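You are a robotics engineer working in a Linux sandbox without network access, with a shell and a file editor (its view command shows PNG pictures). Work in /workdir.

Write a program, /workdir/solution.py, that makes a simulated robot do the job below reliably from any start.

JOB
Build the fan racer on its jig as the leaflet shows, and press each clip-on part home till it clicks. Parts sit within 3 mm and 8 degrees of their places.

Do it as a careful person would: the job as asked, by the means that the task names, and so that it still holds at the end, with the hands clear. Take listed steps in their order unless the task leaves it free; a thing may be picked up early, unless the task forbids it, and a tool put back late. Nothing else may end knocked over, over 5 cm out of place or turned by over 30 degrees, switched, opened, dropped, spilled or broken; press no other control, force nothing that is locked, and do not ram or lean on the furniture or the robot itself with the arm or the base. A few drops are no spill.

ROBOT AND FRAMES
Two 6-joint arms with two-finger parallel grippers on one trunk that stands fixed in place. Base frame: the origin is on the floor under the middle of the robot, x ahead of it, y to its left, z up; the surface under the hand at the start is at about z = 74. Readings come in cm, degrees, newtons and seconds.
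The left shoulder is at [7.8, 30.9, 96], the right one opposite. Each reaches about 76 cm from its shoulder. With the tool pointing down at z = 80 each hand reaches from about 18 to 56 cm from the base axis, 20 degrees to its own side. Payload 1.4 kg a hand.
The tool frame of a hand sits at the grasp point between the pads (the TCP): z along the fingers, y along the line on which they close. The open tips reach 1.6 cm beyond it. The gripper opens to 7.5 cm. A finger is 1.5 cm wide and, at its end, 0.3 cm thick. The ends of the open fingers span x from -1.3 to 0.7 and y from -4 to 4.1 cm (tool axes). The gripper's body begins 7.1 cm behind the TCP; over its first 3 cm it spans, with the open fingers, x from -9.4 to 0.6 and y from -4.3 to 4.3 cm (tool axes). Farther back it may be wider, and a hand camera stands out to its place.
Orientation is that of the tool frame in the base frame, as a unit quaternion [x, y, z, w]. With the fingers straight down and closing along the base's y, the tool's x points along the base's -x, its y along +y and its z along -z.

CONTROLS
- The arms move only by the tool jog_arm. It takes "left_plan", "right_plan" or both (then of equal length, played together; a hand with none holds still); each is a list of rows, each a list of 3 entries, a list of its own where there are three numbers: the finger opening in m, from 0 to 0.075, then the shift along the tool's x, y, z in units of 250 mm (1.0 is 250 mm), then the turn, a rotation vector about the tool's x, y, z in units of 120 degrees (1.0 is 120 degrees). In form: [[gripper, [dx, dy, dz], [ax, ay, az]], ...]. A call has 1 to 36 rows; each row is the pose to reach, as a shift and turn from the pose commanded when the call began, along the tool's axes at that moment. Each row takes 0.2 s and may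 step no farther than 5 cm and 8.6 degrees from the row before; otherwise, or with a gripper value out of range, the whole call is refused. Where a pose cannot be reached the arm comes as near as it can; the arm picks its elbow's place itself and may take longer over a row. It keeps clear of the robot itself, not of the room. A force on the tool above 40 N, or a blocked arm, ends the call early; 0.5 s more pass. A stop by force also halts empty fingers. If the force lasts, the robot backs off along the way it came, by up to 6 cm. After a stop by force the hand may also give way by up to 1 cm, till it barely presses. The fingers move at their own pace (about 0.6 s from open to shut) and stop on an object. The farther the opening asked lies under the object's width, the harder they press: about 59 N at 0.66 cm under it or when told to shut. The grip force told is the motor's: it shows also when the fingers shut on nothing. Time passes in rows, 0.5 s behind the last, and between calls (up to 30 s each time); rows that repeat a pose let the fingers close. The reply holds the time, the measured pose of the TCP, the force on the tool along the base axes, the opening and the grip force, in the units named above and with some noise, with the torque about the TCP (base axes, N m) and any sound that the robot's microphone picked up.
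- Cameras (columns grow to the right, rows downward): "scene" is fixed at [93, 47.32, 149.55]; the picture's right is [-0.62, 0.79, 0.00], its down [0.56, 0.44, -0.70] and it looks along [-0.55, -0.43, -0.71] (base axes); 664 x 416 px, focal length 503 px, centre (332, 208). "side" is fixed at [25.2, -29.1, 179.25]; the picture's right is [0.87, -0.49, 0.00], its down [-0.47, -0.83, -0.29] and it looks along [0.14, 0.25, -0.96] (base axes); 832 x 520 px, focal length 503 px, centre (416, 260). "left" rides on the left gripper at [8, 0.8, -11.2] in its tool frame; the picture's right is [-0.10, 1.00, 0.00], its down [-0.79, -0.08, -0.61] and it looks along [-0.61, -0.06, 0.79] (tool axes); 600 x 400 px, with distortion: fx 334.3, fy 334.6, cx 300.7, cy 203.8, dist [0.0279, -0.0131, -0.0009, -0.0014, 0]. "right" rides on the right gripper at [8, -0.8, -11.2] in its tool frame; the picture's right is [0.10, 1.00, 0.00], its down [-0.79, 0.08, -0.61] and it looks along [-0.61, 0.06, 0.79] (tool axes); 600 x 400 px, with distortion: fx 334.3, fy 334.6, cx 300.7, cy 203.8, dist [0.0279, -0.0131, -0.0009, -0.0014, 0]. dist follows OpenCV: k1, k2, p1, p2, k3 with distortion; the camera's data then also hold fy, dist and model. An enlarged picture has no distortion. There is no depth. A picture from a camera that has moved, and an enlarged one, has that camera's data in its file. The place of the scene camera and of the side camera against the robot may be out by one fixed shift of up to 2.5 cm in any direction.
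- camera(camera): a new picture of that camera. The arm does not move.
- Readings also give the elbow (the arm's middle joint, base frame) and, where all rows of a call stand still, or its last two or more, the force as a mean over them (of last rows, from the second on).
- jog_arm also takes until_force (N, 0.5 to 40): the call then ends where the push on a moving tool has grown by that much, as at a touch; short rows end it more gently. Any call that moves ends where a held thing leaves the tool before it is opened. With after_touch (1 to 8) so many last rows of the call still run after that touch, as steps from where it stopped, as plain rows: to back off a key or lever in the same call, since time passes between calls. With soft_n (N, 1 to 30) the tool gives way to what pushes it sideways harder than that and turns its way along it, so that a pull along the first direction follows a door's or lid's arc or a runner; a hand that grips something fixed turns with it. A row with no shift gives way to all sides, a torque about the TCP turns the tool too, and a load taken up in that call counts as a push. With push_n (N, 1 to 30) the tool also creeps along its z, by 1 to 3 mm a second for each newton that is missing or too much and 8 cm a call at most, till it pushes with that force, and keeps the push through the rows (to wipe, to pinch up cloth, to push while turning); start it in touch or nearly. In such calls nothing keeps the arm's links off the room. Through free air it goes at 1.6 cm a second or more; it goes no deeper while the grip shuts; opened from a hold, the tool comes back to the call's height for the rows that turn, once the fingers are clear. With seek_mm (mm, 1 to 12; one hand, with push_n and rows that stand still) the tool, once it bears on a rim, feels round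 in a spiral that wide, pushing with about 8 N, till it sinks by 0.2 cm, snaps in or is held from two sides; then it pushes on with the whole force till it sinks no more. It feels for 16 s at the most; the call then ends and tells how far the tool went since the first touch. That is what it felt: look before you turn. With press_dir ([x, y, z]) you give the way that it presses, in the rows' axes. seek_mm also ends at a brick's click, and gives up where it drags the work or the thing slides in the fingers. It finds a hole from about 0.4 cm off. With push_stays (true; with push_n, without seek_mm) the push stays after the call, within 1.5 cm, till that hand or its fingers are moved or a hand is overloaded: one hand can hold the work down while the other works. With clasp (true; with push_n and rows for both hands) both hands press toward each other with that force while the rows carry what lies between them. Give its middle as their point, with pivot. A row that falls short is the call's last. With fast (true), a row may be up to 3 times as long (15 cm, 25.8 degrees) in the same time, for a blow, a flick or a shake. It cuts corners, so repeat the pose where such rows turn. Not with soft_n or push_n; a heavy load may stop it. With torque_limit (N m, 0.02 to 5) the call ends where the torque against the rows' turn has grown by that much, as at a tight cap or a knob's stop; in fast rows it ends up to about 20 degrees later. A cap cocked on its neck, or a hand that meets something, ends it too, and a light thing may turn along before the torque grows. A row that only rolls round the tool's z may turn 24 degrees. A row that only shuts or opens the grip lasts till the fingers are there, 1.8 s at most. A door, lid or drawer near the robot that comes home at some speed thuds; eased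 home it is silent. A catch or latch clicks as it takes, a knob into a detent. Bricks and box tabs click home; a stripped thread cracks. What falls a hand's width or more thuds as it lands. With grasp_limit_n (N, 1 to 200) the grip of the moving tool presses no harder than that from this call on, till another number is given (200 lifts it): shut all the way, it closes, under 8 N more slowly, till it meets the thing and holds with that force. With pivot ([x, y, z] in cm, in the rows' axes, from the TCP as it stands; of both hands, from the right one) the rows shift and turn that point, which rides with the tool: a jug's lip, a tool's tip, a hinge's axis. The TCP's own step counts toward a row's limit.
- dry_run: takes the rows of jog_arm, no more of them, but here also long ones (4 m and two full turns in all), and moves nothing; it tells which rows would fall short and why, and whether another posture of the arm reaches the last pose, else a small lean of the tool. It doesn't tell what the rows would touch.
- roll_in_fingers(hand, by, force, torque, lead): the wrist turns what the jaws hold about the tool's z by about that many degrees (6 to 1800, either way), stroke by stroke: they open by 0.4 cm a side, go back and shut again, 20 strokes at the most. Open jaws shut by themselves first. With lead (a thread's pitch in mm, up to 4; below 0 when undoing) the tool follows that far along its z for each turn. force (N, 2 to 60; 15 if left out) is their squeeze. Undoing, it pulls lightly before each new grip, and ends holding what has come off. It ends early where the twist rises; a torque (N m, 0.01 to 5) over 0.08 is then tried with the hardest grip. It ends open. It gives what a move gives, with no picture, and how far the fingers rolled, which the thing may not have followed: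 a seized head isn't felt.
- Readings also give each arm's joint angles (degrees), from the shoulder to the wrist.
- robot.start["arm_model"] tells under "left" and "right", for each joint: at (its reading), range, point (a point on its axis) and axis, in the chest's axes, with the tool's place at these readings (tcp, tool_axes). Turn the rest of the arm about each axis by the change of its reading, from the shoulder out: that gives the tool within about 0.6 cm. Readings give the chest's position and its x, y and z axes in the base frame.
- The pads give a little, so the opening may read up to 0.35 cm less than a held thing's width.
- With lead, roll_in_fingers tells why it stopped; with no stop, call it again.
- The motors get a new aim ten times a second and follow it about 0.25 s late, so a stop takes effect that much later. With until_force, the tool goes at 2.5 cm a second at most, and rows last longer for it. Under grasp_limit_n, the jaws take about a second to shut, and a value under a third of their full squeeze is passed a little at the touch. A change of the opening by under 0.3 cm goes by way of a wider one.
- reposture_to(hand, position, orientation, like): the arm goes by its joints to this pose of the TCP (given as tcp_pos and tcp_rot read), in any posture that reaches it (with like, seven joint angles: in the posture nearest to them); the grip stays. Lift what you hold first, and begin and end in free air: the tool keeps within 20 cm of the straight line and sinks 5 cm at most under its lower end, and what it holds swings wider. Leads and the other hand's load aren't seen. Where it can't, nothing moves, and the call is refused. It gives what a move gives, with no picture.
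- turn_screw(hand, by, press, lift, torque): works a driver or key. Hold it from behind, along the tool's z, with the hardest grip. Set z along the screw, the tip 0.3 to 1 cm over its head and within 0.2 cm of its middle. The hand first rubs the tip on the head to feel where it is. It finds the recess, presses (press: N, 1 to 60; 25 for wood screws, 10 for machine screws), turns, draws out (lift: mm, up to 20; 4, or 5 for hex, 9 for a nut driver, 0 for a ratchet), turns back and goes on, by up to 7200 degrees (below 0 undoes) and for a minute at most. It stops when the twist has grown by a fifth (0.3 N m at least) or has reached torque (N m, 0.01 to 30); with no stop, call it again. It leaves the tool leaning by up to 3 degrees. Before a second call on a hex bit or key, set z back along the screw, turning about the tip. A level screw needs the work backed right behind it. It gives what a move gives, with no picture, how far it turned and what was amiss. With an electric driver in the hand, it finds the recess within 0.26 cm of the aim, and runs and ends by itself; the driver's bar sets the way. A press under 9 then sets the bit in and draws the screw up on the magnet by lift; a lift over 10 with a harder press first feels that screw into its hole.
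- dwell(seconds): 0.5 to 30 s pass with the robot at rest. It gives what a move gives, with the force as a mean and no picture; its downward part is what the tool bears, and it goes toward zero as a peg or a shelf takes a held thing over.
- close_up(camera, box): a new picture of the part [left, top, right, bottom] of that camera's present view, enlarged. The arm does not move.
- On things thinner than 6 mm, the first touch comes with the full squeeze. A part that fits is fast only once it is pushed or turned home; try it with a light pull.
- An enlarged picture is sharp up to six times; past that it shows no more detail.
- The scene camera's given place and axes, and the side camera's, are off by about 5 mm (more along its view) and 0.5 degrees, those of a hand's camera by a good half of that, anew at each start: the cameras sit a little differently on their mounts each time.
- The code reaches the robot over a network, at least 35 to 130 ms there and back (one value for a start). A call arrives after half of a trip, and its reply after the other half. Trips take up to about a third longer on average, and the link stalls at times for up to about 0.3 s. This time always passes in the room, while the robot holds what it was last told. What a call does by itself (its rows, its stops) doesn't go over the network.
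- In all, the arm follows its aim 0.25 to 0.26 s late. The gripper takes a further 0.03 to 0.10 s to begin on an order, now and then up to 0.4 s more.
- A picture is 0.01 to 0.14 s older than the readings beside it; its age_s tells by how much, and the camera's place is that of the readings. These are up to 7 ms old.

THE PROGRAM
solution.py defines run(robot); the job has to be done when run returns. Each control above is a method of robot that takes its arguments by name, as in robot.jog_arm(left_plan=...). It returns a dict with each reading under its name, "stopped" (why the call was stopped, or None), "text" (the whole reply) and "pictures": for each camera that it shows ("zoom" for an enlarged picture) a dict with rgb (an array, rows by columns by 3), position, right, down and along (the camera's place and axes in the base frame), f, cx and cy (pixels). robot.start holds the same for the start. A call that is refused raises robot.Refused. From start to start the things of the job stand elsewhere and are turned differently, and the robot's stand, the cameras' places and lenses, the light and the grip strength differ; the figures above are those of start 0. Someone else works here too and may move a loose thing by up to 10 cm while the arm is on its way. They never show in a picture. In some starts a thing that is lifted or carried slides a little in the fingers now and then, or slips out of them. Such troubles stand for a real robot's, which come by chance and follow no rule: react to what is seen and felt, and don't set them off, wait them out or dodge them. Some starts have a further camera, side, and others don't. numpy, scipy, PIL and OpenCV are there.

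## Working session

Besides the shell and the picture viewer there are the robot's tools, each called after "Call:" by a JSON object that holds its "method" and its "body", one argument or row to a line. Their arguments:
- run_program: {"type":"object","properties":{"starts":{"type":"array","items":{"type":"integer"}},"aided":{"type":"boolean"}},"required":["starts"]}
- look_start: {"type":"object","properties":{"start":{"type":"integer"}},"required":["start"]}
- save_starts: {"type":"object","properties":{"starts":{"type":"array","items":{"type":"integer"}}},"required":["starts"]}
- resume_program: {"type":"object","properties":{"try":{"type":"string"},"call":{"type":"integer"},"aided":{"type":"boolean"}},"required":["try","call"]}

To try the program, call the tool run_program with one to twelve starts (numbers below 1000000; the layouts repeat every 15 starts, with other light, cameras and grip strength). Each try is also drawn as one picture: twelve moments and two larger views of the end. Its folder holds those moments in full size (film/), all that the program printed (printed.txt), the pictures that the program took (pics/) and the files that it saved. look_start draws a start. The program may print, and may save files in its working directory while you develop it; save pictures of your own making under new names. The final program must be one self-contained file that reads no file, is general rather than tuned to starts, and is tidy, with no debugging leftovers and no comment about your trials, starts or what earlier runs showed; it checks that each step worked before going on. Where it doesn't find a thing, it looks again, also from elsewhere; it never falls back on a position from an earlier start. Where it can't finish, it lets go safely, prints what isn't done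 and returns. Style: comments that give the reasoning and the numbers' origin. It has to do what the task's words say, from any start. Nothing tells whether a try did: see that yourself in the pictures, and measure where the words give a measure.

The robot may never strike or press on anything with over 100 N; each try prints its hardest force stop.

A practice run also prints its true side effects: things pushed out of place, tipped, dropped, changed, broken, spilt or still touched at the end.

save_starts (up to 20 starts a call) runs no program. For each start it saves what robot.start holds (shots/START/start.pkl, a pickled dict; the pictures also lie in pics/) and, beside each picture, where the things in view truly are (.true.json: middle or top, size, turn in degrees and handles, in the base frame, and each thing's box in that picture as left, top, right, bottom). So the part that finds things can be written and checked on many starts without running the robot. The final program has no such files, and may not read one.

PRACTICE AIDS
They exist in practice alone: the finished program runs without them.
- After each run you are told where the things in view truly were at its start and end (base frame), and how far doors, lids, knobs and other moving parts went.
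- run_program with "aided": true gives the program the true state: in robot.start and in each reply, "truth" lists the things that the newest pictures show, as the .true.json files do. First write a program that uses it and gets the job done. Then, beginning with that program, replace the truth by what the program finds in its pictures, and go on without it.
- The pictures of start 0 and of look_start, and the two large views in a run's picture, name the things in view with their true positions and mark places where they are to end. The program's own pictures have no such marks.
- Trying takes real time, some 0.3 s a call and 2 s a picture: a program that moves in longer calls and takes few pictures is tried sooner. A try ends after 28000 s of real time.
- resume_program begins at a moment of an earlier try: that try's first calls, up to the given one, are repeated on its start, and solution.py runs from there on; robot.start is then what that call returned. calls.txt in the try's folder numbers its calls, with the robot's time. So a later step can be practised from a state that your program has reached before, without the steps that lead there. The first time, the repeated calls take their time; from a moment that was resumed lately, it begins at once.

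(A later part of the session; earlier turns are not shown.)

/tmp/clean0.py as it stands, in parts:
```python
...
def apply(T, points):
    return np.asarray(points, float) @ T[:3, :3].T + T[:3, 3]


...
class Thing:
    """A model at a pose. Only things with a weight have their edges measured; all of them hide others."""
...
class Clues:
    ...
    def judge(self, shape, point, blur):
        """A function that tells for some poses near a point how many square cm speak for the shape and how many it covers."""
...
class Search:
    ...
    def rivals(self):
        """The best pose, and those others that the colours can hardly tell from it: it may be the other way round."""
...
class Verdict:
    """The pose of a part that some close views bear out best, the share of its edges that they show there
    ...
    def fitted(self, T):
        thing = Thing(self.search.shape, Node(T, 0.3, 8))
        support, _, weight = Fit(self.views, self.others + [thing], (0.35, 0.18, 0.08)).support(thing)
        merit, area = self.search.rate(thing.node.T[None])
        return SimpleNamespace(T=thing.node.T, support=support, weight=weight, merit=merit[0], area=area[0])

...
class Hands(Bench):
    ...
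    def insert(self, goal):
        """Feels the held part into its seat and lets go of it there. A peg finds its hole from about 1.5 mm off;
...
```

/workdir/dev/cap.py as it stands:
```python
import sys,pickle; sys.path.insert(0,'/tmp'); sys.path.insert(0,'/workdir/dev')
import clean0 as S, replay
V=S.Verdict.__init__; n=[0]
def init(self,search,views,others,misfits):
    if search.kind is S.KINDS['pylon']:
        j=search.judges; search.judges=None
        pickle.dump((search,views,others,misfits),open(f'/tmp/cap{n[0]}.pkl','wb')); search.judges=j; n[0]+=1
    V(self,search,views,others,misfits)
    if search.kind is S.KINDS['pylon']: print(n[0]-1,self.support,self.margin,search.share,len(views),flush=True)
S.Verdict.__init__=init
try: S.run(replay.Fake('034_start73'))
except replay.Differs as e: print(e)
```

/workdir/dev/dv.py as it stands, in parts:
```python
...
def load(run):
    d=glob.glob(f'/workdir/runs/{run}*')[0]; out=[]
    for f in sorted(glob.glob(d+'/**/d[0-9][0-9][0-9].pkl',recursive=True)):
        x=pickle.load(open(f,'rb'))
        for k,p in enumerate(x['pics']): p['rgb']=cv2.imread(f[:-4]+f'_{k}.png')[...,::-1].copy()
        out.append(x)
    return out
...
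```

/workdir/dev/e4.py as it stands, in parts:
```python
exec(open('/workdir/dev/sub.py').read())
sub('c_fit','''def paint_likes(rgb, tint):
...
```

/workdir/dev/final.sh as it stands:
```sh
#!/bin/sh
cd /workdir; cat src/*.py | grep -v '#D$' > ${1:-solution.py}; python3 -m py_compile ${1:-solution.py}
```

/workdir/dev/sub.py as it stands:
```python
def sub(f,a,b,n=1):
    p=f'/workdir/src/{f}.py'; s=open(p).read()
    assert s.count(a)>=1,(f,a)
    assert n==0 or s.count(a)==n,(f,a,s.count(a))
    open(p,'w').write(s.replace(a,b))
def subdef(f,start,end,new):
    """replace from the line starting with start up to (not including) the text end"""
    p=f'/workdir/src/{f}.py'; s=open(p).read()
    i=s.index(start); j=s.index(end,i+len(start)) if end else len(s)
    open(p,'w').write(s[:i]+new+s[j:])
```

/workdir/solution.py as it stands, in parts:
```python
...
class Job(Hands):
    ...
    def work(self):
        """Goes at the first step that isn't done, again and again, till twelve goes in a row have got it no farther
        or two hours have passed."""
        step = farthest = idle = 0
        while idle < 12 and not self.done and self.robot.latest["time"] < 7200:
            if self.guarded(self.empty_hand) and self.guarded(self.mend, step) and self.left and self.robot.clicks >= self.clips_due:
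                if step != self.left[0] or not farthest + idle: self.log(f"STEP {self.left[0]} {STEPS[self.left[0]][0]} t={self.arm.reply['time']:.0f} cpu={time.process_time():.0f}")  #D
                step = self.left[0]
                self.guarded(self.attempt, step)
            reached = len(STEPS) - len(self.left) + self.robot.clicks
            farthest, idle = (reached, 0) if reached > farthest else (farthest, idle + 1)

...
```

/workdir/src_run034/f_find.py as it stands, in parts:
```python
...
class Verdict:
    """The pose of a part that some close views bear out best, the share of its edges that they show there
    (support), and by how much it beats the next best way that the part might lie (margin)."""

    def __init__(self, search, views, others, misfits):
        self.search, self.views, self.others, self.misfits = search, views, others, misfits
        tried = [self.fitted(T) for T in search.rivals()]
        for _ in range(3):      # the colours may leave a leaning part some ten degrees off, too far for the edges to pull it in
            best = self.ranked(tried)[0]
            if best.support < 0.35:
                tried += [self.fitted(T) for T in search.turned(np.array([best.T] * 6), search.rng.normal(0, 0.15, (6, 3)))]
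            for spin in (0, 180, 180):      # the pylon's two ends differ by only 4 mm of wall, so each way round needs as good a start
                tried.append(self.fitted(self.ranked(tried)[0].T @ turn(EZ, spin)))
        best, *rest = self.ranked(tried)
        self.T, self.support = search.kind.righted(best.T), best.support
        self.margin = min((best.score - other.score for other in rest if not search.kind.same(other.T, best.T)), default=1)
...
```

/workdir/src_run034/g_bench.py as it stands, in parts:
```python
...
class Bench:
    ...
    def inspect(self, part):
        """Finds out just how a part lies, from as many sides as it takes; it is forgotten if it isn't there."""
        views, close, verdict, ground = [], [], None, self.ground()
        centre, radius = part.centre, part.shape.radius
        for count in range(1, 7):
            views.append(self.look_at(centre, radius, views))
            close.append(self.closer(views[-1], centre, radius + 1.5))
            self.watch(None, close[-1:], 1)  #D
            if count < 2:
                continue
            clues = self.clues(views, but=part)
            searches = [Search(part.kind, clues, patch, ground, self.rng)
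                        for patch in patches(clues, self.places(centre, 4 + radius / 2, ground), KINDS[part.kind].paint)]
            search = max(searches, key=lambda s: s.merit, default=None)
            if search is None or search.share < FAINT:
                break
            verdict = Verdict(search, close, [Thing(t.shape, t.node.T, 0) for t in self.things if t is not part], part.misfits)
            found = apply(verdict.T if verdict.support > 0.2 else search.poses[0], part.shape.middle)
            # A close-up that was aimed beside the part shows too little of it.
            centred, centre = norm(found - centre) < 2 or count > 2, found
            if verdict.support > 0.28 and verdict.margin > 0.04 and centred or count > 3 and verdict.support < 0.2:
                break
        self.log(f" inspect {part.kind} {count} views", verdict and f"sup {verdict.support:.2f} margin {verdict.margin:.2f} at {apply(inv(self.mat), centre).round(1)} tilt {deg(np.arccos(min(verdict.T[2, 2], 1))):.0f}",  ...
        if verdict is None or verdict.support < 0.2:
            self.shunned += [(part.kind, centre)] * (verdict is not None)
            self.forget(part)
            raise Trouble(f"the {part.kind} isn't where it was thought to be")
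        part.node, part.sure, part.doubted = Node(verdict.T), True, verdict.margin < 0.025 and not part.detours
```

```bash
cd /workdir && pkill -f dev/cap.py; grep -n -A3 "touch pylon" runs/0{26,27,28,29,30,31,32,33,34}_*/log.txt 2>/dev/null | cut -c1-210 | head -70; sed -n '/def prod/,/^    def [a-z]/p;/def touch/,/^    def [a-z]/p;/def steadying/,/^    def [a-z]/p' src/h_job.py
```

```text
runs/026_start31/log.txt:125: touch pylon right 8.1 at [-1.7  1.6  4. ] z [-0.2  0.  -1. ] <snap jog_arm t=1634.7> 0.10,-0.18,-0.04 229
runs/026_start31/log.txt-126-STEP 14 fin t=1639 cpu=306
runs/026_start31/log.txt-127- inspect fin 2 views sup 0.70 margin 0.35 at [ -1.4 -11.6   3.6] tilt 0 231
runs/026_start31/log.txt-128- take right cost 3.3 w 0.20/2.5 weak 1.1 tilt 6 [0.65 0.03 1] [0.66 0.03 1] g0.19/13 g0.15/54 off 0.08 sup 0.67 in hand 0.6,0.5,0.2° 0.10,-0.06,0.31 234
--
runs/026_start31/log.txt:140: touch pylon right 8.1 at [-1.7  1.6  4. ] z [-0.2  0.  -1. ] <snap jog_arm t=1847.8> -0.01,-0.08,0.00 255
runs/026_start31/log.txt-141-END cpu 330.11855631
--
runs/026_start32/log.txt:120: touch pylon right 7.0 at [1.1 1.7 4. ] z [-0.1  0.2 -1. ] <snap jog_arm t=1600.8> -0.06,0.24,0.19 238
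runs/026_start32/log.txt-121-STEP 14 fin t=1604 cpu=295
runs/026_start32/log.txt-122- <pop jog_arm t=1607.4> inspect fin 2 views sup 0.73 margin 0.40 at [ 14.6 -34.2   3.7] tilt 1 240
runs/026_start32/log.txt-123- take right cost 7.3 w 3.28/5.6 weak 2.7 tilt 24 [0.71 0.06 1] [0.78 0.05 1] g3.29/7 g3.18/56 off 0.05 sup 0.74 in hand -0.1,-0.4,-0.3° 0.01,0.02,0.32 243
--
runs/026_start32/log.txt:129: touch pylon right 7.0 at [1.1 1.7 4. ] z [-0.1  0.2 -1. ] 0.12,-0.05,0.01 <snap jog_arm t=1724.8> F3:0.15,-0.18,-0.13 255
runs/026_start32/log.txt-130-STEP 15 guard t=1728 cpu=311
runs/026_start32/log.txt-131- take right cost 6.0 w 1.18/3.5 weak 1.3 tilt 18 [0.66 0.04 0] [0.73 0.13 0] g1.18/10 g1.11/57 off 0.08 sup 0.68 in hand -1.6,-2.2,1.3° -0.01,0.32,0.23 258
runs/026_start32/log.txt-132- h0.58  in [0. 0.] h0.49 h0.50 (-0.03,0.02) F0:-0.13,0.20,0.68 F3:-0.06,0.04,0.46 <snap jog_arm t=1773.5> F6:0.01,0.09,-0.09 HOME 261
--
runs/026_start37/log.txt:113: touch pylon right 7.7 at [ 1.2 -2.   4. ] z [-0.1  0.2 -1. ] -0.00,-0.02,-0.14 F3:-0.14,-0.32,-1.19 214
runs/026_start37/log.txt-114- touch clamp right 0.5 at [0.1 0.  3. ] z [-0.1  0.5 -0.9] -0.02,0.00,0.07 <snap jog_arm t=1580.9> F3:-0.02,-0.06,-0.10 216
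runs/026_start37/log.txt-115-STEP 14 fin t=1584 cpu=287
runs/026_start37/log.txt-116- inspect fin 2 views sup 0.52 margin 0.33 at [-2.5 -1.9  3.6] tilt 2 218
--
runs/029_start30/log.txt:106: touch pylon left 10.1 at [-1.5  1.6  4. ] z [ 0.8  0.4 -0.5] <snap jog_arm t=1296.0> -0.23,0.31,-0.31 201
runs/029_start30/log.txt-107-STEP 14 fin t=1300 cpu=140
runs/029_start30/log.txt-108- inspect fin 2 views sup 0.43 margin 0.19 at [-10.1 -45.2  -0.8] tilt 98 203
runs/029_start30/log.txt-109- take right cost 28.7 w 3.28/5.0 weak 11.4 tilt 20   (astray) [-41.31  45.09  81.68  61.08  15.92  44.89] [-44.09  47.83  81.41  56.87  16.21  45.21]
--
runs/029_start33/log.txt:111: touch pylon left 7.4 at [-2.1  1.7  4. ] z [ 0.5  0.5 -0.6] 0.01,-0.01,0.01 <snap jog_arm t=1349.2> F3:0.03,-0.15,-0.17 222
runs/029_start33/log.txt-112-STEP 14 fin t=1352 cpu=157
runs/029_start33/log.txt-113- inspect fin 2 views sup 0.67 margin 0.30 at [ -9.4 -12.1   3.6] tilt 0 224
runs/029_start33/log.txt-114- take right cost 7.8 w 3.28/5.6 weak 2.8 tilt 30 [0.74 0.06 2] [0.73 0.02 1] g3.25/11 g3.2/49 off 0.48 sup 0.08 in hand -1.9,-2.5,0.7° 0.68,0.58,0.13 227
--
runs/029_start38/log.txt:112: touch pylon right 7.3 at [1.3 1.7 4. ] z [-0.2  0.1 -1. ] 0.03,-0.11,-0.32 <snap jog_arm t=1490.1> F3:0.18,-0.30,-0.98 228
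runs/029_start38/log.txt-113-STEP 13 propeller t=1493 cpu=147
runs/029_start38/log.txt-114- gauge 0.40 0.3,0.4,-0.1° -0.04,0.17,0.02 232
runs/029_start38/log.txt-115- inspect propeller 2 views sup 0.61 margin 0.11 at [  0.7 -30.    1.5] tilt 0 234
--
runs/029_start38/log.txt:144: open +0.86 jump 0.01,-0.00,-0.04 helper -0.33,-0.23,-0.37 [ 0.  -0.4 12.9] end 0.02 touch pylon right 7.5 at [-1.8 -1.6  4. ] z [ 0.  0. -1.] 0.10,-0.14,-0.19 F3:0.65,-0.46,-1.26 2
runs/029_start38/log.txt-145- touch clamp right 0.3 at [0.  0.1 3. ] z [-0.1  0.2 -1. ] -0.02,0.00,0.70 F3:0.05,-0.12,0.70 288
runs/029_start38/log.txt-146- touch keeper right 0.6 at [0.1 0.1 1.5] z [ 0.   0.5 -0.9] 0.13,-0.02,0.62 F3:0.16,-0.10,0.52 F6:0.16,-0.14,0.45 290
runs/029_start38/log.txt:147: touch pylon right 10.7 at [-1.2 -1.9  4. ] z [ 0.  0. -1.] 0.02,-0.14,-0.21 F4:0.57,-0.59,-1.56 292
runs/029_start38/log.txt-148- touch clamp right 0.3 at [0.  0.1 3. ] z [-0.1  0.2 -1. ] -0.02,-0.02,0.72 294
runs/029_start38/log.txt-149- touch keeper right 0.6 at [0.1 0.1 1.5] z [ 0.   0.5 -0.9] -0.03,-0.06,0.60 F4:-0.06,-0.14,0.54 F8:-0.03,-0.18,0.40 F12:0.04,-0.24,0.28 296
runs/029_start38/log.txt-150- touch jumper right 0.3 at [-0.  -0.1  2. ] z [-0.1  0.2 -1. ] -0.01,0.00,0.81 298
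--
runs/029_start39/log.txt:117: touch pylon right 7.8 at [-1.6 -1.8  4. ] z [ 0.  0. -1.] 0.13,-0.28,-0.08 F3:0.21,-0.29,-0.40 <pop jog_arm t=1457.0> F6:0.41,-0.49,-1.53 227
runs/029_start39/log.txt-118- touch clamp right 0.2 at [0. 0. 3.] z [-0.2  0.1 -1. ] 0.12,-0.22,-0.07 F3:0.11,-0.30,-0.12 F6:0.16,-0.38,-0.25 229
runs/029_start39/log.txt-119- touch propeller right 1.6 at [0.  0.3 1. ] z [-0.5  0.1 -0.9] touch clamp left 2.1 at [0.1 0.  3. ] z [ 0.6  0.2 -0.8] -0.01,0.02,-0.02 -0.10,-0.06,-0.23 -0.20,-0.19,-0.50 holds [ 
runs/029_start39/log.txt-120- 0.31,-0.04,-0.05 <snap jog_arm t=1517.2> F3:0.14,-0.14,0.04 F6:-0.03,-0.22,0.09 helper -0.26,-0.23,-0.59 [ 0.4 -0.2 12.7] 233
runs/029_start39/log.txt:121: touch pylon right 7.8 at [-1.6 -1.8  4. ] z [ 0.  0. -1.] 0.11,-0.19,0.18 <snap jog_arm t=1552.5> F4:0.22,-0.26,-0.14 235
runs/029_start39/log.txt-122-STEP 14 fin t=1555 cpu=155
runs/029_start39/log.txt-123- inspect fin 2 views sup 0.55 margin 0.33 at [-14.6 -14.6   3.7] tilt 0 237
runs/029_start39/log.txt-124- take right cost 3.5 w 0.20/2.5 weak 1.0 tilt 12 [0.61 0.04 1] [0.67 0.03 1] g0.21/11 g0.13/59 off 0.30 sup 0.15 in hand 1.9,-2.2,-0.3° 0.24,0.30,-0.19 240
--
runs/029_start40/log.txt:111: touch pylon left 9.5 at [-1.7  1.7  4. ] z [ 0.8  0.5 -0.4] <snap jog_arm t=1282.3> 0.01,0.01,-0.01 217
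runs/029_start40/log.txt-112-STEP 14 fin t=1289 cpu=159
runs/029_start40/log.txt-113- take right cost 5.2 w 0.20/2.5 weak 1.1 tilt 30 [0.70 0.02 1] [0.78 0.03 1] g0.14/59 g0.14/59 off 0.06 sup 0.83 in hand 0.4,0.5,0.1° -0.03,-0.04,0.06 220
runs/029_start40/log.txt-114- h0.89  in [0. 0.] h0.81 h0.76 (0.05,0.04) F0:-0.02,-0.03,0.07 <snap jog_arm t=1331.9> F3:0.04,-0.06,-0.01 HOME 223
--
runs/029_start43/log.txt:110: open +0.88 jump -0.33,0.26,0.59 helper -0.10,0.27,-0.01 [ 1.1 -0.2  0.1] end 0.04 touch pylon left 9.5 at [-2.  -1.6  4. ] z [ 0.5  0.8 -0.4] 0.03,0.03,-0.20 F3:0.07,-0.04,-0.32 F6
runs/029_start43/log.txt-111- touch clamp left 0.7 at [-0.1  0.   3. ] z [ 0.3  0.3 -0.9] 0.06,0.02,0.04 <snap, pop jog_arm t=1500.2> F3:-0.09,-0.10,-0.21 F6:-0.13,-0.17,-0.36 246
runs/029_start43/log.txt-112- touch keeper left 0.7 at [-0.1  0.   1.5] z [ 0.2  0.4 -0.9] -0.06,-0.09,-0.08 F3:-0.08,-0.10,-0.16 F6:-0.18,-0.15,-0.28 248
runs/029_start43/log.txt:113: touch pylon left 8.5 at [-2.  -1.6  4. ] z [ 0.5  0.8 -0.4] -0.03,0.02,-0.12 <snap jog_arm t=1532.1> F4:-0.05,-0.07,-0.36 250
runs/029_start43/log.txt-114- inspect propeller 3 views sup 0.58 margin 0.10 at [  5.6 -11.    2. ] tilt 4 253
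runs/029_start43/log.txt-115- askew [99, 99, 99, 99, 99, 99, 99, 99, 99, 99, 99, 99, 99]
runs/029_start43/log.txt-116- TROUBLE the propeller can't be gripped where it lies 253
--
runs/029_start44/log.txt:87: touch pylon left 7.4 at [-1.8  1.7  4. ] z [ 0.6  0.6 -0.5] -0.01,-0.04,-0.02 <snap jog_arm t=983.5> F3:0.13,-0.21,-0.25 170
runs/029_start44/log.txt-88-STEP 13 propeller t=986 cpu=124
    def touch(self, tool, back):
        """Brings the shut fingertips from 3 cm back to a pose in which they rest on something."""
        for stand_off in (1.0, 0.5):
            self.look()
            self.check(self.arm.move(moved(tool, stand_off * back)))
        self.arm.settle(moved(tool, 0.5 * back), back, 0.1)
        self.check(self.arm.move(moved(tool, -0.1 * back), 0.4))
        self.log(" %.2f,%.2f,%.2f" % tuple((self.arm.tool[:3, 3] - tool[:3, 3]) @ self.car[:3, :3]), end="")  #D

    def bear_down(self, tool, point, force):
    def steadying(self, part, stance):
        """A push on the propeller would tip the pylon off its pegs. So while one hand works on it, at about
        some stance, the other one bears down on the clamp, leaning in from the car's front."""
        worker, held, plan = self.arm, self.held, None
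        helper = next(arm for arm in self.arms if arm is not worker)
        if part.kind == "propeller":
            self.hands = [Thing(hand_model(worker.width), stance, 0)]
            plan = self.plan_touch(self.one("clamp"), [helper], lambda tools: 6 * np.abs(tools[:, :3, 2] @ self.car[:3, 0] - 0.6))
        try:
            if plan:
                self.arm, self.held, helper.opening = helper, None, 0.0
                try:
                    self.swing(helper, moved(plan[1], 3 * EZ), self.space())
                    if not any(self.bear_down(*plan[1:], force) for force in (6, 4.5, 3)):
                        raise Trouble("the clamp can't be held down")
                    self.log(" holds", helper.force, self.shots)  #D
                finally:
                    self.arm, self.held = worker, held
            self.hands = [Thing(hand_model(0), helper.tool, 0)] * bool(plan)
            yield
        finally:
            self.hands = []
            if plan:
                helper.note(self.robot.latest)
                self.log(" helper %.2f,%.2f,%.2f" % tuple((helper.tool[:3, 3] - plan[1][:3, 3]) @ self.car[:3, :3]), helper.force, end="")  #D
                helper.push(np.zeros(3), plan[2])
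                helper.move(moved(helper.tool, 3 * EZ), 1.0)

    def prod(self, part, forces):
    def prod(self, part, forces):
        """Presses a part that sits in its seat home with the shut fingertips. A clip takes only if the part itself is pressed."""
        plan, seat, snaps = self.plan_touch(part, self.arms), part.node.T, self.robot.snaps
        due = max(self.clips_due, self.robot.clicks + 1)
        if not plan:
            self.log(" no way to prod", part.kind)  #D
            return
        arm, tool, point = plan
        arm.opening = 0.0
        self.travel(arm, moved(tool, 3 * seat[:3, 2]))
        with self.steadying(part, tool):
            self.touch(tool, seat[:3, 2])
            for force in forces:
                if self.robot.clicks >= due or arm.reply["stopped"] or apart(arm.tool, tool)[0] > 0.7:
                    break
                arm.push(force * unit(apply(seat, -3 * EZ) - point), point)
                self.log(f" F{force}:%.2f,%.2f,%.2f" % tuple((arm.tool[:3, 3] - tool[:3, 3]) @ self.car[:3, :3]), end="")  #D
            arm.push(np.zeros(3), point)
            self.check(arm.move(moved(arm.tool, 3 * seat[:3, 2]), 1.0))
        part.clipped |= self.robot.snaps > snaps
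        self.log("", self.shots)  #D

    def recover(self):
```

```bash
cd /workdir && cat > /tmp/e1.py <<'EOF'
exec(open('/workdir/dev/sub.py').read())
sub('f_find','''    (support), and by how much it beats the next best way that the part might lie (margin)."""

    def __init__(self, search, views, others, misfits):
        self.search, self.views, self.others, self.misfits = search, views, others, misfits
        tried = [self.fitted(T) for T in search.rivals()]
''','''    (support), and by how much it beats the next best way that the part might lie (margin). The search is
    a random one and may miss a pose, so where it does much worse than an earlier verdict, that one is tried too."""

    def __init__(self, search, views, others, misfits, earlier):
        self.search, self.views, self.others, self.misfits = search, views, others, misfits
        tried = [self.fitted(T) for T in search.rivals()]
        if earlier and earlier.support > 0.2 and max(t.support for t in tried) < 0.6 * earlier.support:
            tried.append(self.fitted(earlier.T))
''')
sub('g_bench','''            verdict = Verdict(search, close, [Thing(t.shape, t.node.T, 0) for t in self.things if t is not part], part.misfits)
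''','''            others = [Thing(t.shape, t.node.T, 0) for t in self.things if t is not part]
            verdict = Verdict(search, close, others, part.misfits, verdict)
''')
EOF
python3 /tmp/e1.py && dev/final.sh /tmp/clean1.py && cat > /tmp/t1.py <<'EOF'
import sys,pickle,time,numpy as np; sys.path.insert(0,'/tmp')
import clean1 as S; sys.modules['clean0']=S
v=None
for k in range(5):
    search,views,others,mis=pickle.load(open(f'/tmp/cap{k}.pkl','rb'))
    search.judges=[c.judge(search.shape,search.point,0.15) for c in search.clues]
    t=time.time(); v=S.Verdict(search,views,others,mis,v)
    print(k,len(views),round(v.support,2),round(v.margin,3),S.apply(v.T,search.shape.middle).round(1),np.degrees(np.arccos(v.T[2,2])).round(),v.T[:3,0].round(2),f'{time.time()-t:.1f}s',flush=True)
EOF
OMP_NUM_THREADS=1 python3 /tmp/t1.py
```

```text
0 2 0.38 0.026 [ 65.2 -29.1  75.7] 74.0 [ 0.22 -0.98 -0.  ] 0.6s
1 3 0.38 0.029 [ 65.2 -29.1  75.8] 74.0 [ 0.22 -0.98  0.  ] 0.9s
2 4 0.4 0.025 [ 65.2 -29.1  75.8] 74.0 [ 0.22 -0.98 -0.  ] 1.2s
3 5 0.41 0.035 [ 65.2 -29.1  75.8] 74.0 [ 0.22 -0.98  0.  ] 1.4s
4 6 0.39 0.03 [ 65.2 -29.1  75.8] 74.0 [ 0.21 -0.98  0.  ] 1.8s
```

```bash
cd /workdir && dev/final.sh && python3 dev/lint.py solution.py; wc -l solution.py; grep -n -i -E "#D|LOG\(|\.log\(|watch|truth|open\(|pickle|trial|earlier run|start [0-9]|layout|debug|imwrite" solution.py; sed -n 1,40p solution.py; for d in runs/034_start* runs/032_start* runs/030_start58; do echo "$d $(tail -1 $d/calls.txt | cut -c1-60) | $(head -1 $d/printed.txt | cut -c1-40)"; done
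```

```text
attrs never read set()
unused def run
undefined {'trouble'} []
lines 2807 longest 148
2807 solution.py
535:    r, g, b = np.moveaxis(np.log(np.asarray(rgb, np.float32) + 8), -1, 0)
2458:        trials = shift(*top) @ PRODDING_LINES[PRODDING_LINES[:, :3, 2] @ T[:3, 2] < -0.3] @ shift(0, 0, -TIP)
2460:            axes = trials[np.isfinite(stance_costs(arm, space, trials, 0, 0, 0 * EZ)), :3, :3]
"""Builds the fan racer on its jig, part by part in the leaflet's order.

The arms' readings are off by millimetres and degrees, far more than a peg forgives. So all is done in the
frame of the mat: each picture of a hand's camera is fitted to models of the mat, the chassis and the parts,
which tells where the hand truly is and how the part lies in it. A part is found by its colours, measured from
close by, gripped in a way that also suits its seat (or else set down and gripped anew), lined up by sight,
felt in and pressed. The clips are counted by ear, and one that has let go is pressed home again.
"""
from contextlib import contextmanager, suppress
from functools import cache, cached_property
from itertools import product
from types import SimpleNamespace

import cv2
import numpy as np
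from scipy.spatial import ConvexHull
from scipy.spatial.transform import Rotation

# ---------------------------------------------------------------------------------------------
# Geometry. Lengths are in cm, poses are 4 x 4 matrices.
# ---------------------------------------------------------------------------------------------
EX, EY, EZ = np.eye(3)
rad, deg = np.radians, np.degrees
norm = np.linalg.norm


def unit(v):
    v = np.asarray(v, float)
    return v / np.maximum(norm(v, axis=-1, keepdims=True), 1e-12)


def rotv(v):
    """The rotation matrix of a rotation vector (radians)."""
    return cv2.Rodrigues(np.asarray(v, float))[0]


def logr(R):
    """The rotation vector of a rotation matrix."""
    return Rotation.from_matrix(R[:3, :3]).as_rotvec()

runs/034_start72 1370 1778.3 s jog_arm | The fan racer is built.
runs/034_start73 1049 1473.5 s jog_arm | Not fitted: pylon, motor, clamp, propell
runs/034_start74 1845 2454.0 s jog_arm | The fan racer is built.
runs/034_start75 1295 1623.1 s jog_arm | The fan racer is built.
runs/034_start76 1183 1515.9 s jog_arm | The fan racer is built.
runs/034_start78 1451 1879.0 s jog_arm | The fan racer is built.
runs/034_start80 1295 1657.0 s jog_arm | The fan racer is built.
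runs/034_start83 1176 1457.9 s jog_arm | The fan racer is built.
runs/034_start85 1291 1591.5 s jog_arm | The fan racer is built.
runs/034_start86 1300 1637.0 s jog_arm | The fan racer is built.
runs/032_start62 1173 1531.9 s jog_arm | The fan racer is built.
runs/032_start63 1710 2225.4 s jog_arm | The fan racer is built.
runs/032_start64 1252 1569.7 s jog_arm | The fan racer is built.
runs/032_start65 1273 1675.3 s jog_arm | The fan racer is built.
runs/032_start66 1225 1526.8 s jog_arm | The fan racer is built.
runs/032_start67 1960 2457.5 s jog_arm | The fan racer is built.
runs/032_start68 2402 2903.8 s jog_arm | abort
runs/032_start69 1145 1447.0 s jog_arm | The fan racer is built.
runs/032_start70 1677 2138.2 s jog_arm | The fan racer is built.
runs/032_start71 1634 2237.6 s jog_arm | Not fitted: guard
runs/030_start58 1170 1664.4 s jog_arm | The fan racer is built.
```

```bash
cd /workdir && cp solution.py /workdir/dev/final_clean.py && grep -c "< 7200" solution.py && sed -i 's/\["time"\] < 7200/["time"] < 2300/; s/or two hours have passed/or the time is up/' solution.py && diff solution.py dev/final_clean.py; python3 -m py_compile solution.py; (OMP_NUM_THREADS=1 OPENBLAS_NUM_THREADS=1 nohup nice -n 19 python3 dev/replay.py dev/final_clean.py 034_start73 034_start83 034_start76 034_start85 034_start75 034_start86 034_start80 034_start72 034_start78 034_start74 > /tmp/replay.log 2>&1 &)
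```

```text
1
2782c2782
<         or the time is up."""
---
>         or two hours have passed."""
2784c2784
<         while idle < 12 and not self.done and self.robot.latest["time"] < 2300:
---
>         while idle < 12 and not self.done and self.robot.latest["time"] < 7200:
```

Call:
{"method": "run_program", "body": {
  "starts": [88,77,79],
  "aided": false
}}

```text
start 88: the program ran to its end; ended at 1478 s after 1230 calls; force stops 0; side effects: none; picture: runs/036_start88/film.png
truly, at the start (base frame, cm): racer wheel set middle [49.9, 27.7, 77.1], turned -123.0 degrees; racer wheel set middle [61.7, 26.6, 76.6], turned 89.0 degrees; racer battery middle [44.9, 20.5, 76.0], turned -46.0 degrees; racer motor middle [55.5, -35.8, 76.6], turned -180.0 degrees; axle keeper middle [36.1, 29.3, 75.9], turned 179.0 degrees; axle keeper middle [57.1, 5.8, 75.9], turned 28.0 degrees; bumper middle [27.6, 27.0, 75.0], turned 13.0 degrees; marker lamp middle [63.3, 19.9, 74.9], turned -179.0 degrees; marker lamp middle [43.0, 27.2, 76.1], turned 113.0 degrees; battery strap middle [43.6, 5.1, 76.3], turned 149.0 degrees; power jumper middle [31.3, 14.7, 76.2], turned -29.0 degrees; motor pylon middle [65.3, -29.1, 75.8], turned -78.0 degrees; motor clamp middle [35.1, -40.7, 76.7], turned -84.0 degrees; pink propeller middle [46.2, -35.0, 76.7], turned -90.0 degrees; fan guard middle [45.0, -27.0, 79.4], turned -90.0 degrees; tail fin middle [39.0, -21.6, 78.9], turned -115.0 degrees
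truly, at the end (base frame, cm): racer wheel set middle [49.8, 4.0, 77.2], turned -90.0 degrees; racer wheel set middle [49.8, -7.1, 77.2], turned 90.0 degrees; racer battery middle [50.0, -0.4, 77.4], turned -90.0 degrees; racer motor middle [49.9, -11.0, 81.0], turned 172.0 degrees; axle keeper middle [50.0, 4.0, 77.4], turned 90.0 degrees; axle keeper middle [50.0, -7.0, 77.4], turned 90.0 degrees; bumper middle [50.0, 7.4, 77.6], turned 90.0 degrees; marker lamp middle [48.1, 7.4, 78.8], turned 148.0 degrees; marker lamp middle [51.9, 7.4, 78.8], turned 141.0 degrees; battery strap middle [50.0, -0.5, 77.7], turned -89.0 degrees; power jumper middle [50.0, -4.3, 77.6], turned -90.0 degrees; motor pylon middle [50.0, -10.6, 78.6], turned -90.0 degrees; motor clamp middle [50.0, -10.6, 81.3], turned 90.0 degrees; pink propeller middle [49.9, -13.6, 81.5], turned 0.0 degrees; fan guard middle [50.0, -15.0, 80.8], turned -90.0 degrees; tail fin middle [50.0, -17.5, 80.3], turned -91.0 degrees
The fan racer is built.

start 77: the program ran to its end; ended at 1412 s after 1152 calls; force stops 0; side effects: none; picture: runs/036_start77/film.png
truly, at the start (base frame, cm): racer wheel set middle [38.0, 40.0, 76.6], turned 179.0 degrees; racer wheel set middle [53.2, 38.2, 76.6], turned 127.0 degrees; racer battery middle [31.7, -19.3, 76.0], turned -121.0 degrees; racer motor middle [55.5, -30.8, 76.6], turned -180.0 degrees; axle keeper middle [38.8, 30.0, 75.9], turned -76.0 degrees; axle keeper middle [43.8, 32.2, 75.9], turned 29.0 degrees; bumper middle [27.5, 15.9, 75.0], turned -10.0 degrees; marker lamp middle [44.3, 37.9, 74.9], turned -167.0 degrees; marker lamp middle [31.1, 8.9, 76.1], turned -170.0 degrees; battery strap middle [43.1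, 5.4, 76.3], turned 155.0 degrees; power jumper middle [57.8, -4.3, 76.2], turned 67.0 degrees; motor pylon middle [58.9, 3.6, 77.2], turned 97.0 degrees; motor clamp middle [32.4, -1.4, 76.7], turned 43.0 degrees; pink propeller middle [46.2, -30.0, 76.7], turned -90.0 degrees; fan guard middle [45.0, -22.0, 79.4], turned -90.0 degrees; tail fin middle [60.1, -34.3, 78.9], turned -92.0 degrees
truly, at the end (base frame, cm): racer wheel set middle [49.8, 9.0, 77.2], turned 90.0 degrees; racer wheel set middle [49.8, -2.0, 77.2], turned 89.0 degrees; racer battery middle [49.9, 4.5, 77.4], turned -90.0 degrees; racer motor middle [50.0, -6.0, 81.0], turned 174.0 degrees; axle keeper middle [50.0, -2.0, 77.4], turned -90.0 degrees; axle keeper middle [50.0, 9.0, 77.4], turned 91.0 degrees; bumper middle [50.0, 12.4, 77.6], turned 90.0 degrees; marker lamp middle [48.1, 12.4, 78.8], turned 67.0 degrees; marker lamp middle [51.9, 12.4, 78.8], turned -31.0 degrees; battery strap middle [50.0, 4.5, 77.7], turned 89.0 degrees; power jumper middle [50.0, 0.7, 77.6], turned 90.0 degrees; motor pylon middle [50.0, -5.6, 78.6], turned -90.0 degrees; motor clamp middle [50.0, -5.6, 81.3], turned 90.0 degrees; pink propeller middle [50.1, -8.6, 80.5], turned -180.0 degrees; fan guard middle [50.0, -10.0, 80.8], turned -91.0 degrees; tail fin middle [50.0, -12.5, 80.3], turned -90.0 degrees
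The fan racer is built.

start 79: the program ran to its end; ended at 1736 s after 1355 calls; force stops 0; side effects: none; picture: runs/036_start79/film.png
truly, at the start (base frame, cm): racer wheel set middle [43.9, 26.7, 76.6], turned 30.0 degrees; racer wheel set middle [57.7, 16.1, 77.1], turned -128.0 degrees; racer battery middle [37.0, -11.7, 76.0], turned -65.0 degrees; racer motor middle [55.5, -40.8, 76.6], turned -180.0 degrees; axle keeper middle [31.4, -11.7, 75.9], turned -159.0 degrees; axle keeper middle [39.5, 11.4, 75.9], turned 167.0 degrees; bumper middle [39.2, -1.0, 76.2], turned 96.0 degrees; marker lamp middle [55.7, 3.3, 76.1], turned -154.0 degrees; marker lamp middle [56.6, 29.3, 74.9], turned 19.0 degrees; battery strap middle [41.3, 5.3, 76.3], turned 29.0 degrees; power jumper middle [35.5, -49.8, 74.7], turned 152.0 degrees; motor pylon middle [59.1, -18.0, 77.2], turned -156.0 degrees; motor clamp middle [32.6, -26.9, 76.7], turned -57.0 degrees; pink propeller middle [46.2, -40.0, 76.7], turned -90.0 degrees; fan guard middle [45.0, -32.0, 79.4], turned -90.0 degrees; tail fin middle [32.8, -42.2, 78.9], turned -44.0 degrees
truly, at the end (base frame, cm): racer wheel set middle [50.0, -12.0, 77.2], turned 91.0 degrees; racer wheel set middle [49.8, -0.9, 77.2], turned -90.0 degrees; racer battery middle [49.9, -5.4, 77.4], turned -90.0 degrees; racer motor middle [49.9, -16.0, 81.0], turned 0.0 degrees; axle keeper middle [50.0, -1.0, 77.4], turned 90.0 degrees; axle keeper middle [50.0, -12.0, 77.4], turned 91.0 degrees; bumper middle [50.0, 2.4, 77.6], turned 89.0 degrees; marker lamp middle [48.1, 2.5, 78.8], turned -170.0 degrees; marker lamp middle [51.9, 2.4, 78.8], turned 121.0 degrees; battery strap middle [50.0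, -5.5, 77.7], turned 90.0 degrees; power jumper middle [50.0, -9.3, 77.6], turned 91.0 degrees; motor pylon middle [50.0, -15.6, 78.6], turned -88.0 degrees; motor clamp middle [50.0, -15.6, 81.3], turned 91.0 degrees; pink propeller middle [50.3, -18.6, 80.6], turned 180.0 degrees; fan guard middle [50.0, -20.0, 80.8], turned -90.0 degrees; tail fin middle [50.0, -22.4, 80.3], turned -88.0 degrees
The fan racer is built.
```

```bash
cd /workdir; cat /tmp/replay.log; pgrep -af replay.py; diff solution.py dev/final_clean.py; ls runs | tail -8; for s in 88 77 79; do echo == $s; cat runs/036_start$s/printed.txt; grep -c . runs/036_start$s/calls.txt; ls runs/036_start$s; done; head -5 runs/036_start88/calls.txt
```

```text
034_start73 DIFFERS call 670: jog_arm vs jog_arm {'right_plan': [[0.075, [0.0190523070511615, 0.049165881471524814, 0.01057909434310119], [-0.014715357910294463, 0.006690444894553164, 0.0033152590667 {'right_plan': [[0.075, [0.0190523070511615, 0.049165881471524814, 0.01057909434310119], [-0.014715357910294463, 0.006690444894553164, 0.0033152590667 67s
The fan racer is built.
034_start83 SAME 1176 calls, left 0 131s
The fan racer is built.
034_start76 SAME 1183 calls, left 0 136s
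The fan racer is built.
034_start85 SAME 1291 calls, left 0 137s
The fan racer is built.
034_start75 SAME 1295 calls, left 0 147s
The fan racer is built.
034_start86 SAME 1300 calls, left 0 139s
The fan racer is built.
034_start80 SAME 1295 calls, left 0 162s
The fan racer is built.
034_start72 SAME 1370 calls, left 0 150s
The fan racer is built.
034_start78 SAME 1451 calls, left 0 168s
034_start74 DIFFERS call 1197: jog_arm vs jog_arm {'left_plan': [[0.075, [0.017851539216667833, -0.03341839450882503, 0.0010437681157330304], [0.00812636559702255, 0.007898147991369687, -0.00344472317 {'left_plan': [[0.075, [-0.014907299097127761, -0.03564384921164503, 0.009348905325835518], [0.00955808779478811, 0.0035749056662953234, 0.00116938066 142s
2782c2782
<         or the time is up."""
---
>         or two hours have passed."""
2784c2784
<         while idle < 12 and not self.done and self.robot.latest["time"] < 2300:
---
>         while idle < 12 and not self.done and self.robot.latest["time"] < 7200:
034_start78
034_start80
034_start83
034_start85
034_start86
036_start77
036_start79
036_start88
== 88
The fan racer is built.
1230
calls.txt
film
film.png
pics
printed.txt
solution.py
== 77
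The fan racer is built.
1152
calls.txt
film
film.png
pics
printed.txt
solution.py
== 79
The fan racer is built.
1355
calls.txt
film
film.png
pics
printed.txt
solution.py
1 1.3 s reposture_to
2 4.0 s jog_arm
3 4.8 s reposture_to
4 6.5 s jog_arm
5 7.5 s dwell
```

View /workdir/runs/036_start88/film.png

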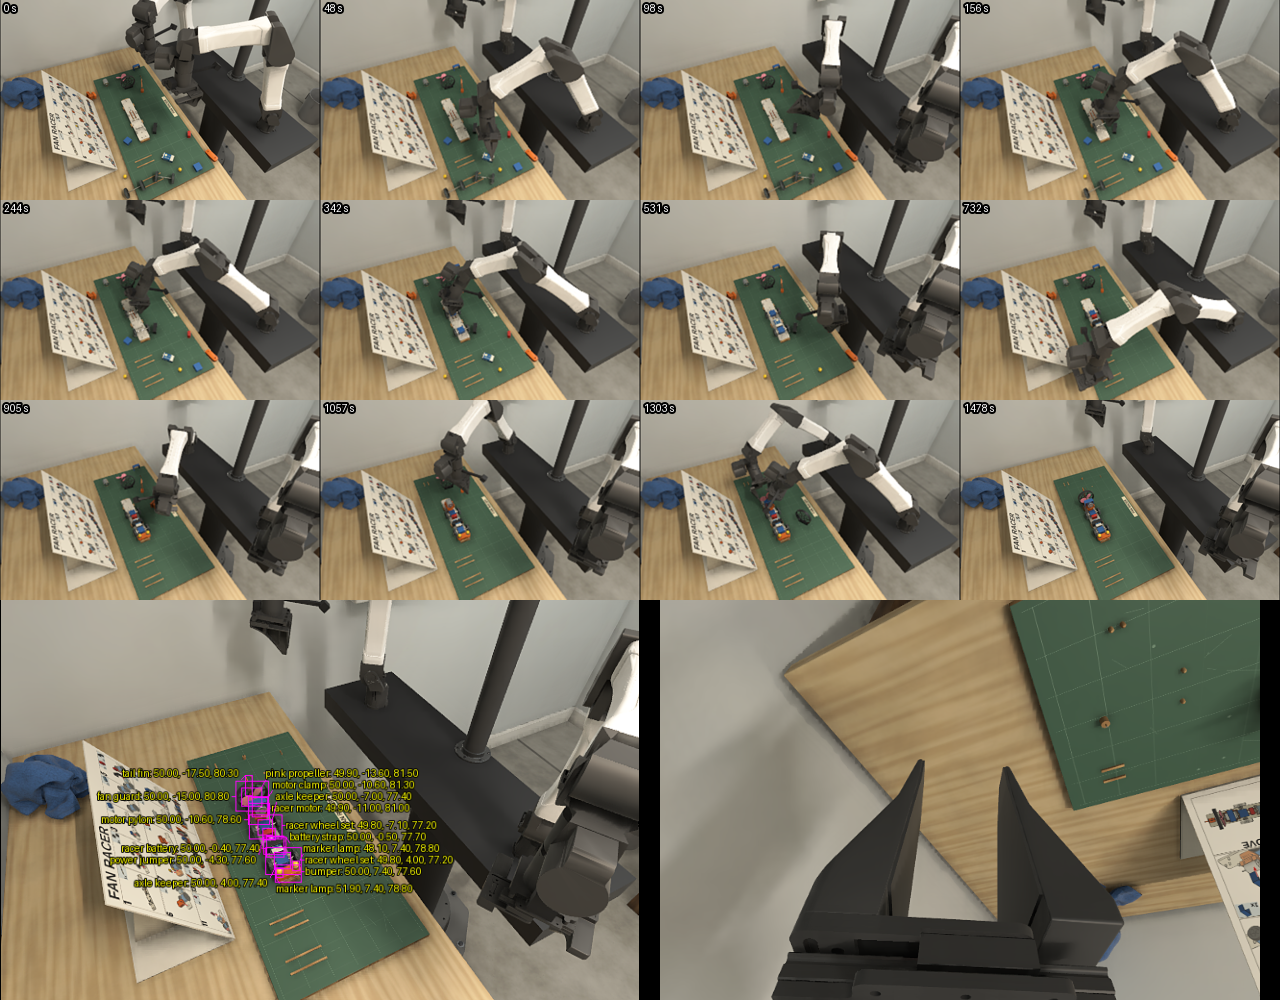

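```bash
cd /workdir && cp dev/final_clean.py solution.py && python3 -m py_compile solution.py && python3 dev/lint.py solution.py; diff solution.py runs/036_start88/solution.py; grep -c -E "#D|LOG\(|\.log\(f|open\(|pickle|imwrite" solution.py; echo "-- where replays diverge"; sed -n 670p runs/034_start73/calls.txt; grep "STEP 10" runs/034_start73/log.txt; sed -n 1197p runs/034_start74/calls.txt; grep -o "snap jog_arm t=1472.0\|STEP 10 pylon t=1518" runs/034_start74/log.txt; echo "-- thuds, stops"; grep -c -i -E "thud|<STOP|crack" runs/034_start*/log.txt; echo "-- slid"; grep -l SLID runs/034_start*/log.txt | wc -l; echo "-- pops"; grep -l "pop" runs/034_start*/log.txt | wc -l; python3 - <<'EOF'
import cv2,numpy as np
ims=[cv2.imread(f'/workdir/runs/036_start{s}/film.png')[600:,:640] for s in (77,79)]
cv2.imwrite('/workdir/dev/v.png',np.hstack(ims))
EOF
```

```text
attrs never read set()
unused def run
undefined {'trouble'} []
lines 2807 longest 148
2782c2782
<         or two hours have passed."""
---
>         or the time is up."""
2784c2784
<         while idle < 12 and not self.done and self.robot.latest["time"] < 7200:
---
>         while idle < 12 and not self.done and self.robot.latest["time"] < 2300:
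0
-- where replays diverge
670 826.9 s jog_arm
STEP 10 pylon t=799 cpu=71
1197 1517.9 s jog_arm
snap jog_arm t=1472.0
STEP 10 pylon t=1518
-- thuds, stops
runs/034_start72/log.txt:0
runs/034_start73/log.txt:0
runs/034_start74/log.txt:0
runs/034_start75/log.txt:0
runs/034_start76/log.txt:0
runs/034_start78/log.txt:0
runs/034_start80/log.txt:0
runs/034_start83/log.txt:0
runs/034_start85/log.txt:0
runs/034_start86/log.txt:0
-- slid
8
-- pops
8
```

View /workdir/dev/v.png

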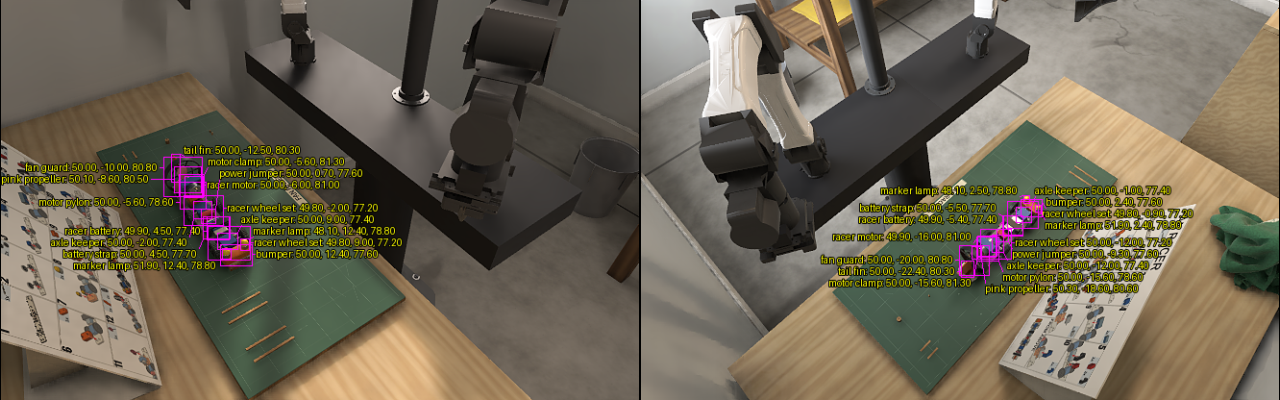

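```bash
cd /workdir; ls dev | grep -i -E "leaf|sheet"; ls pics | head
```

```text
leaf1.png
leaf2.png
sheet.py
sheet0.png
sheet1.png
```

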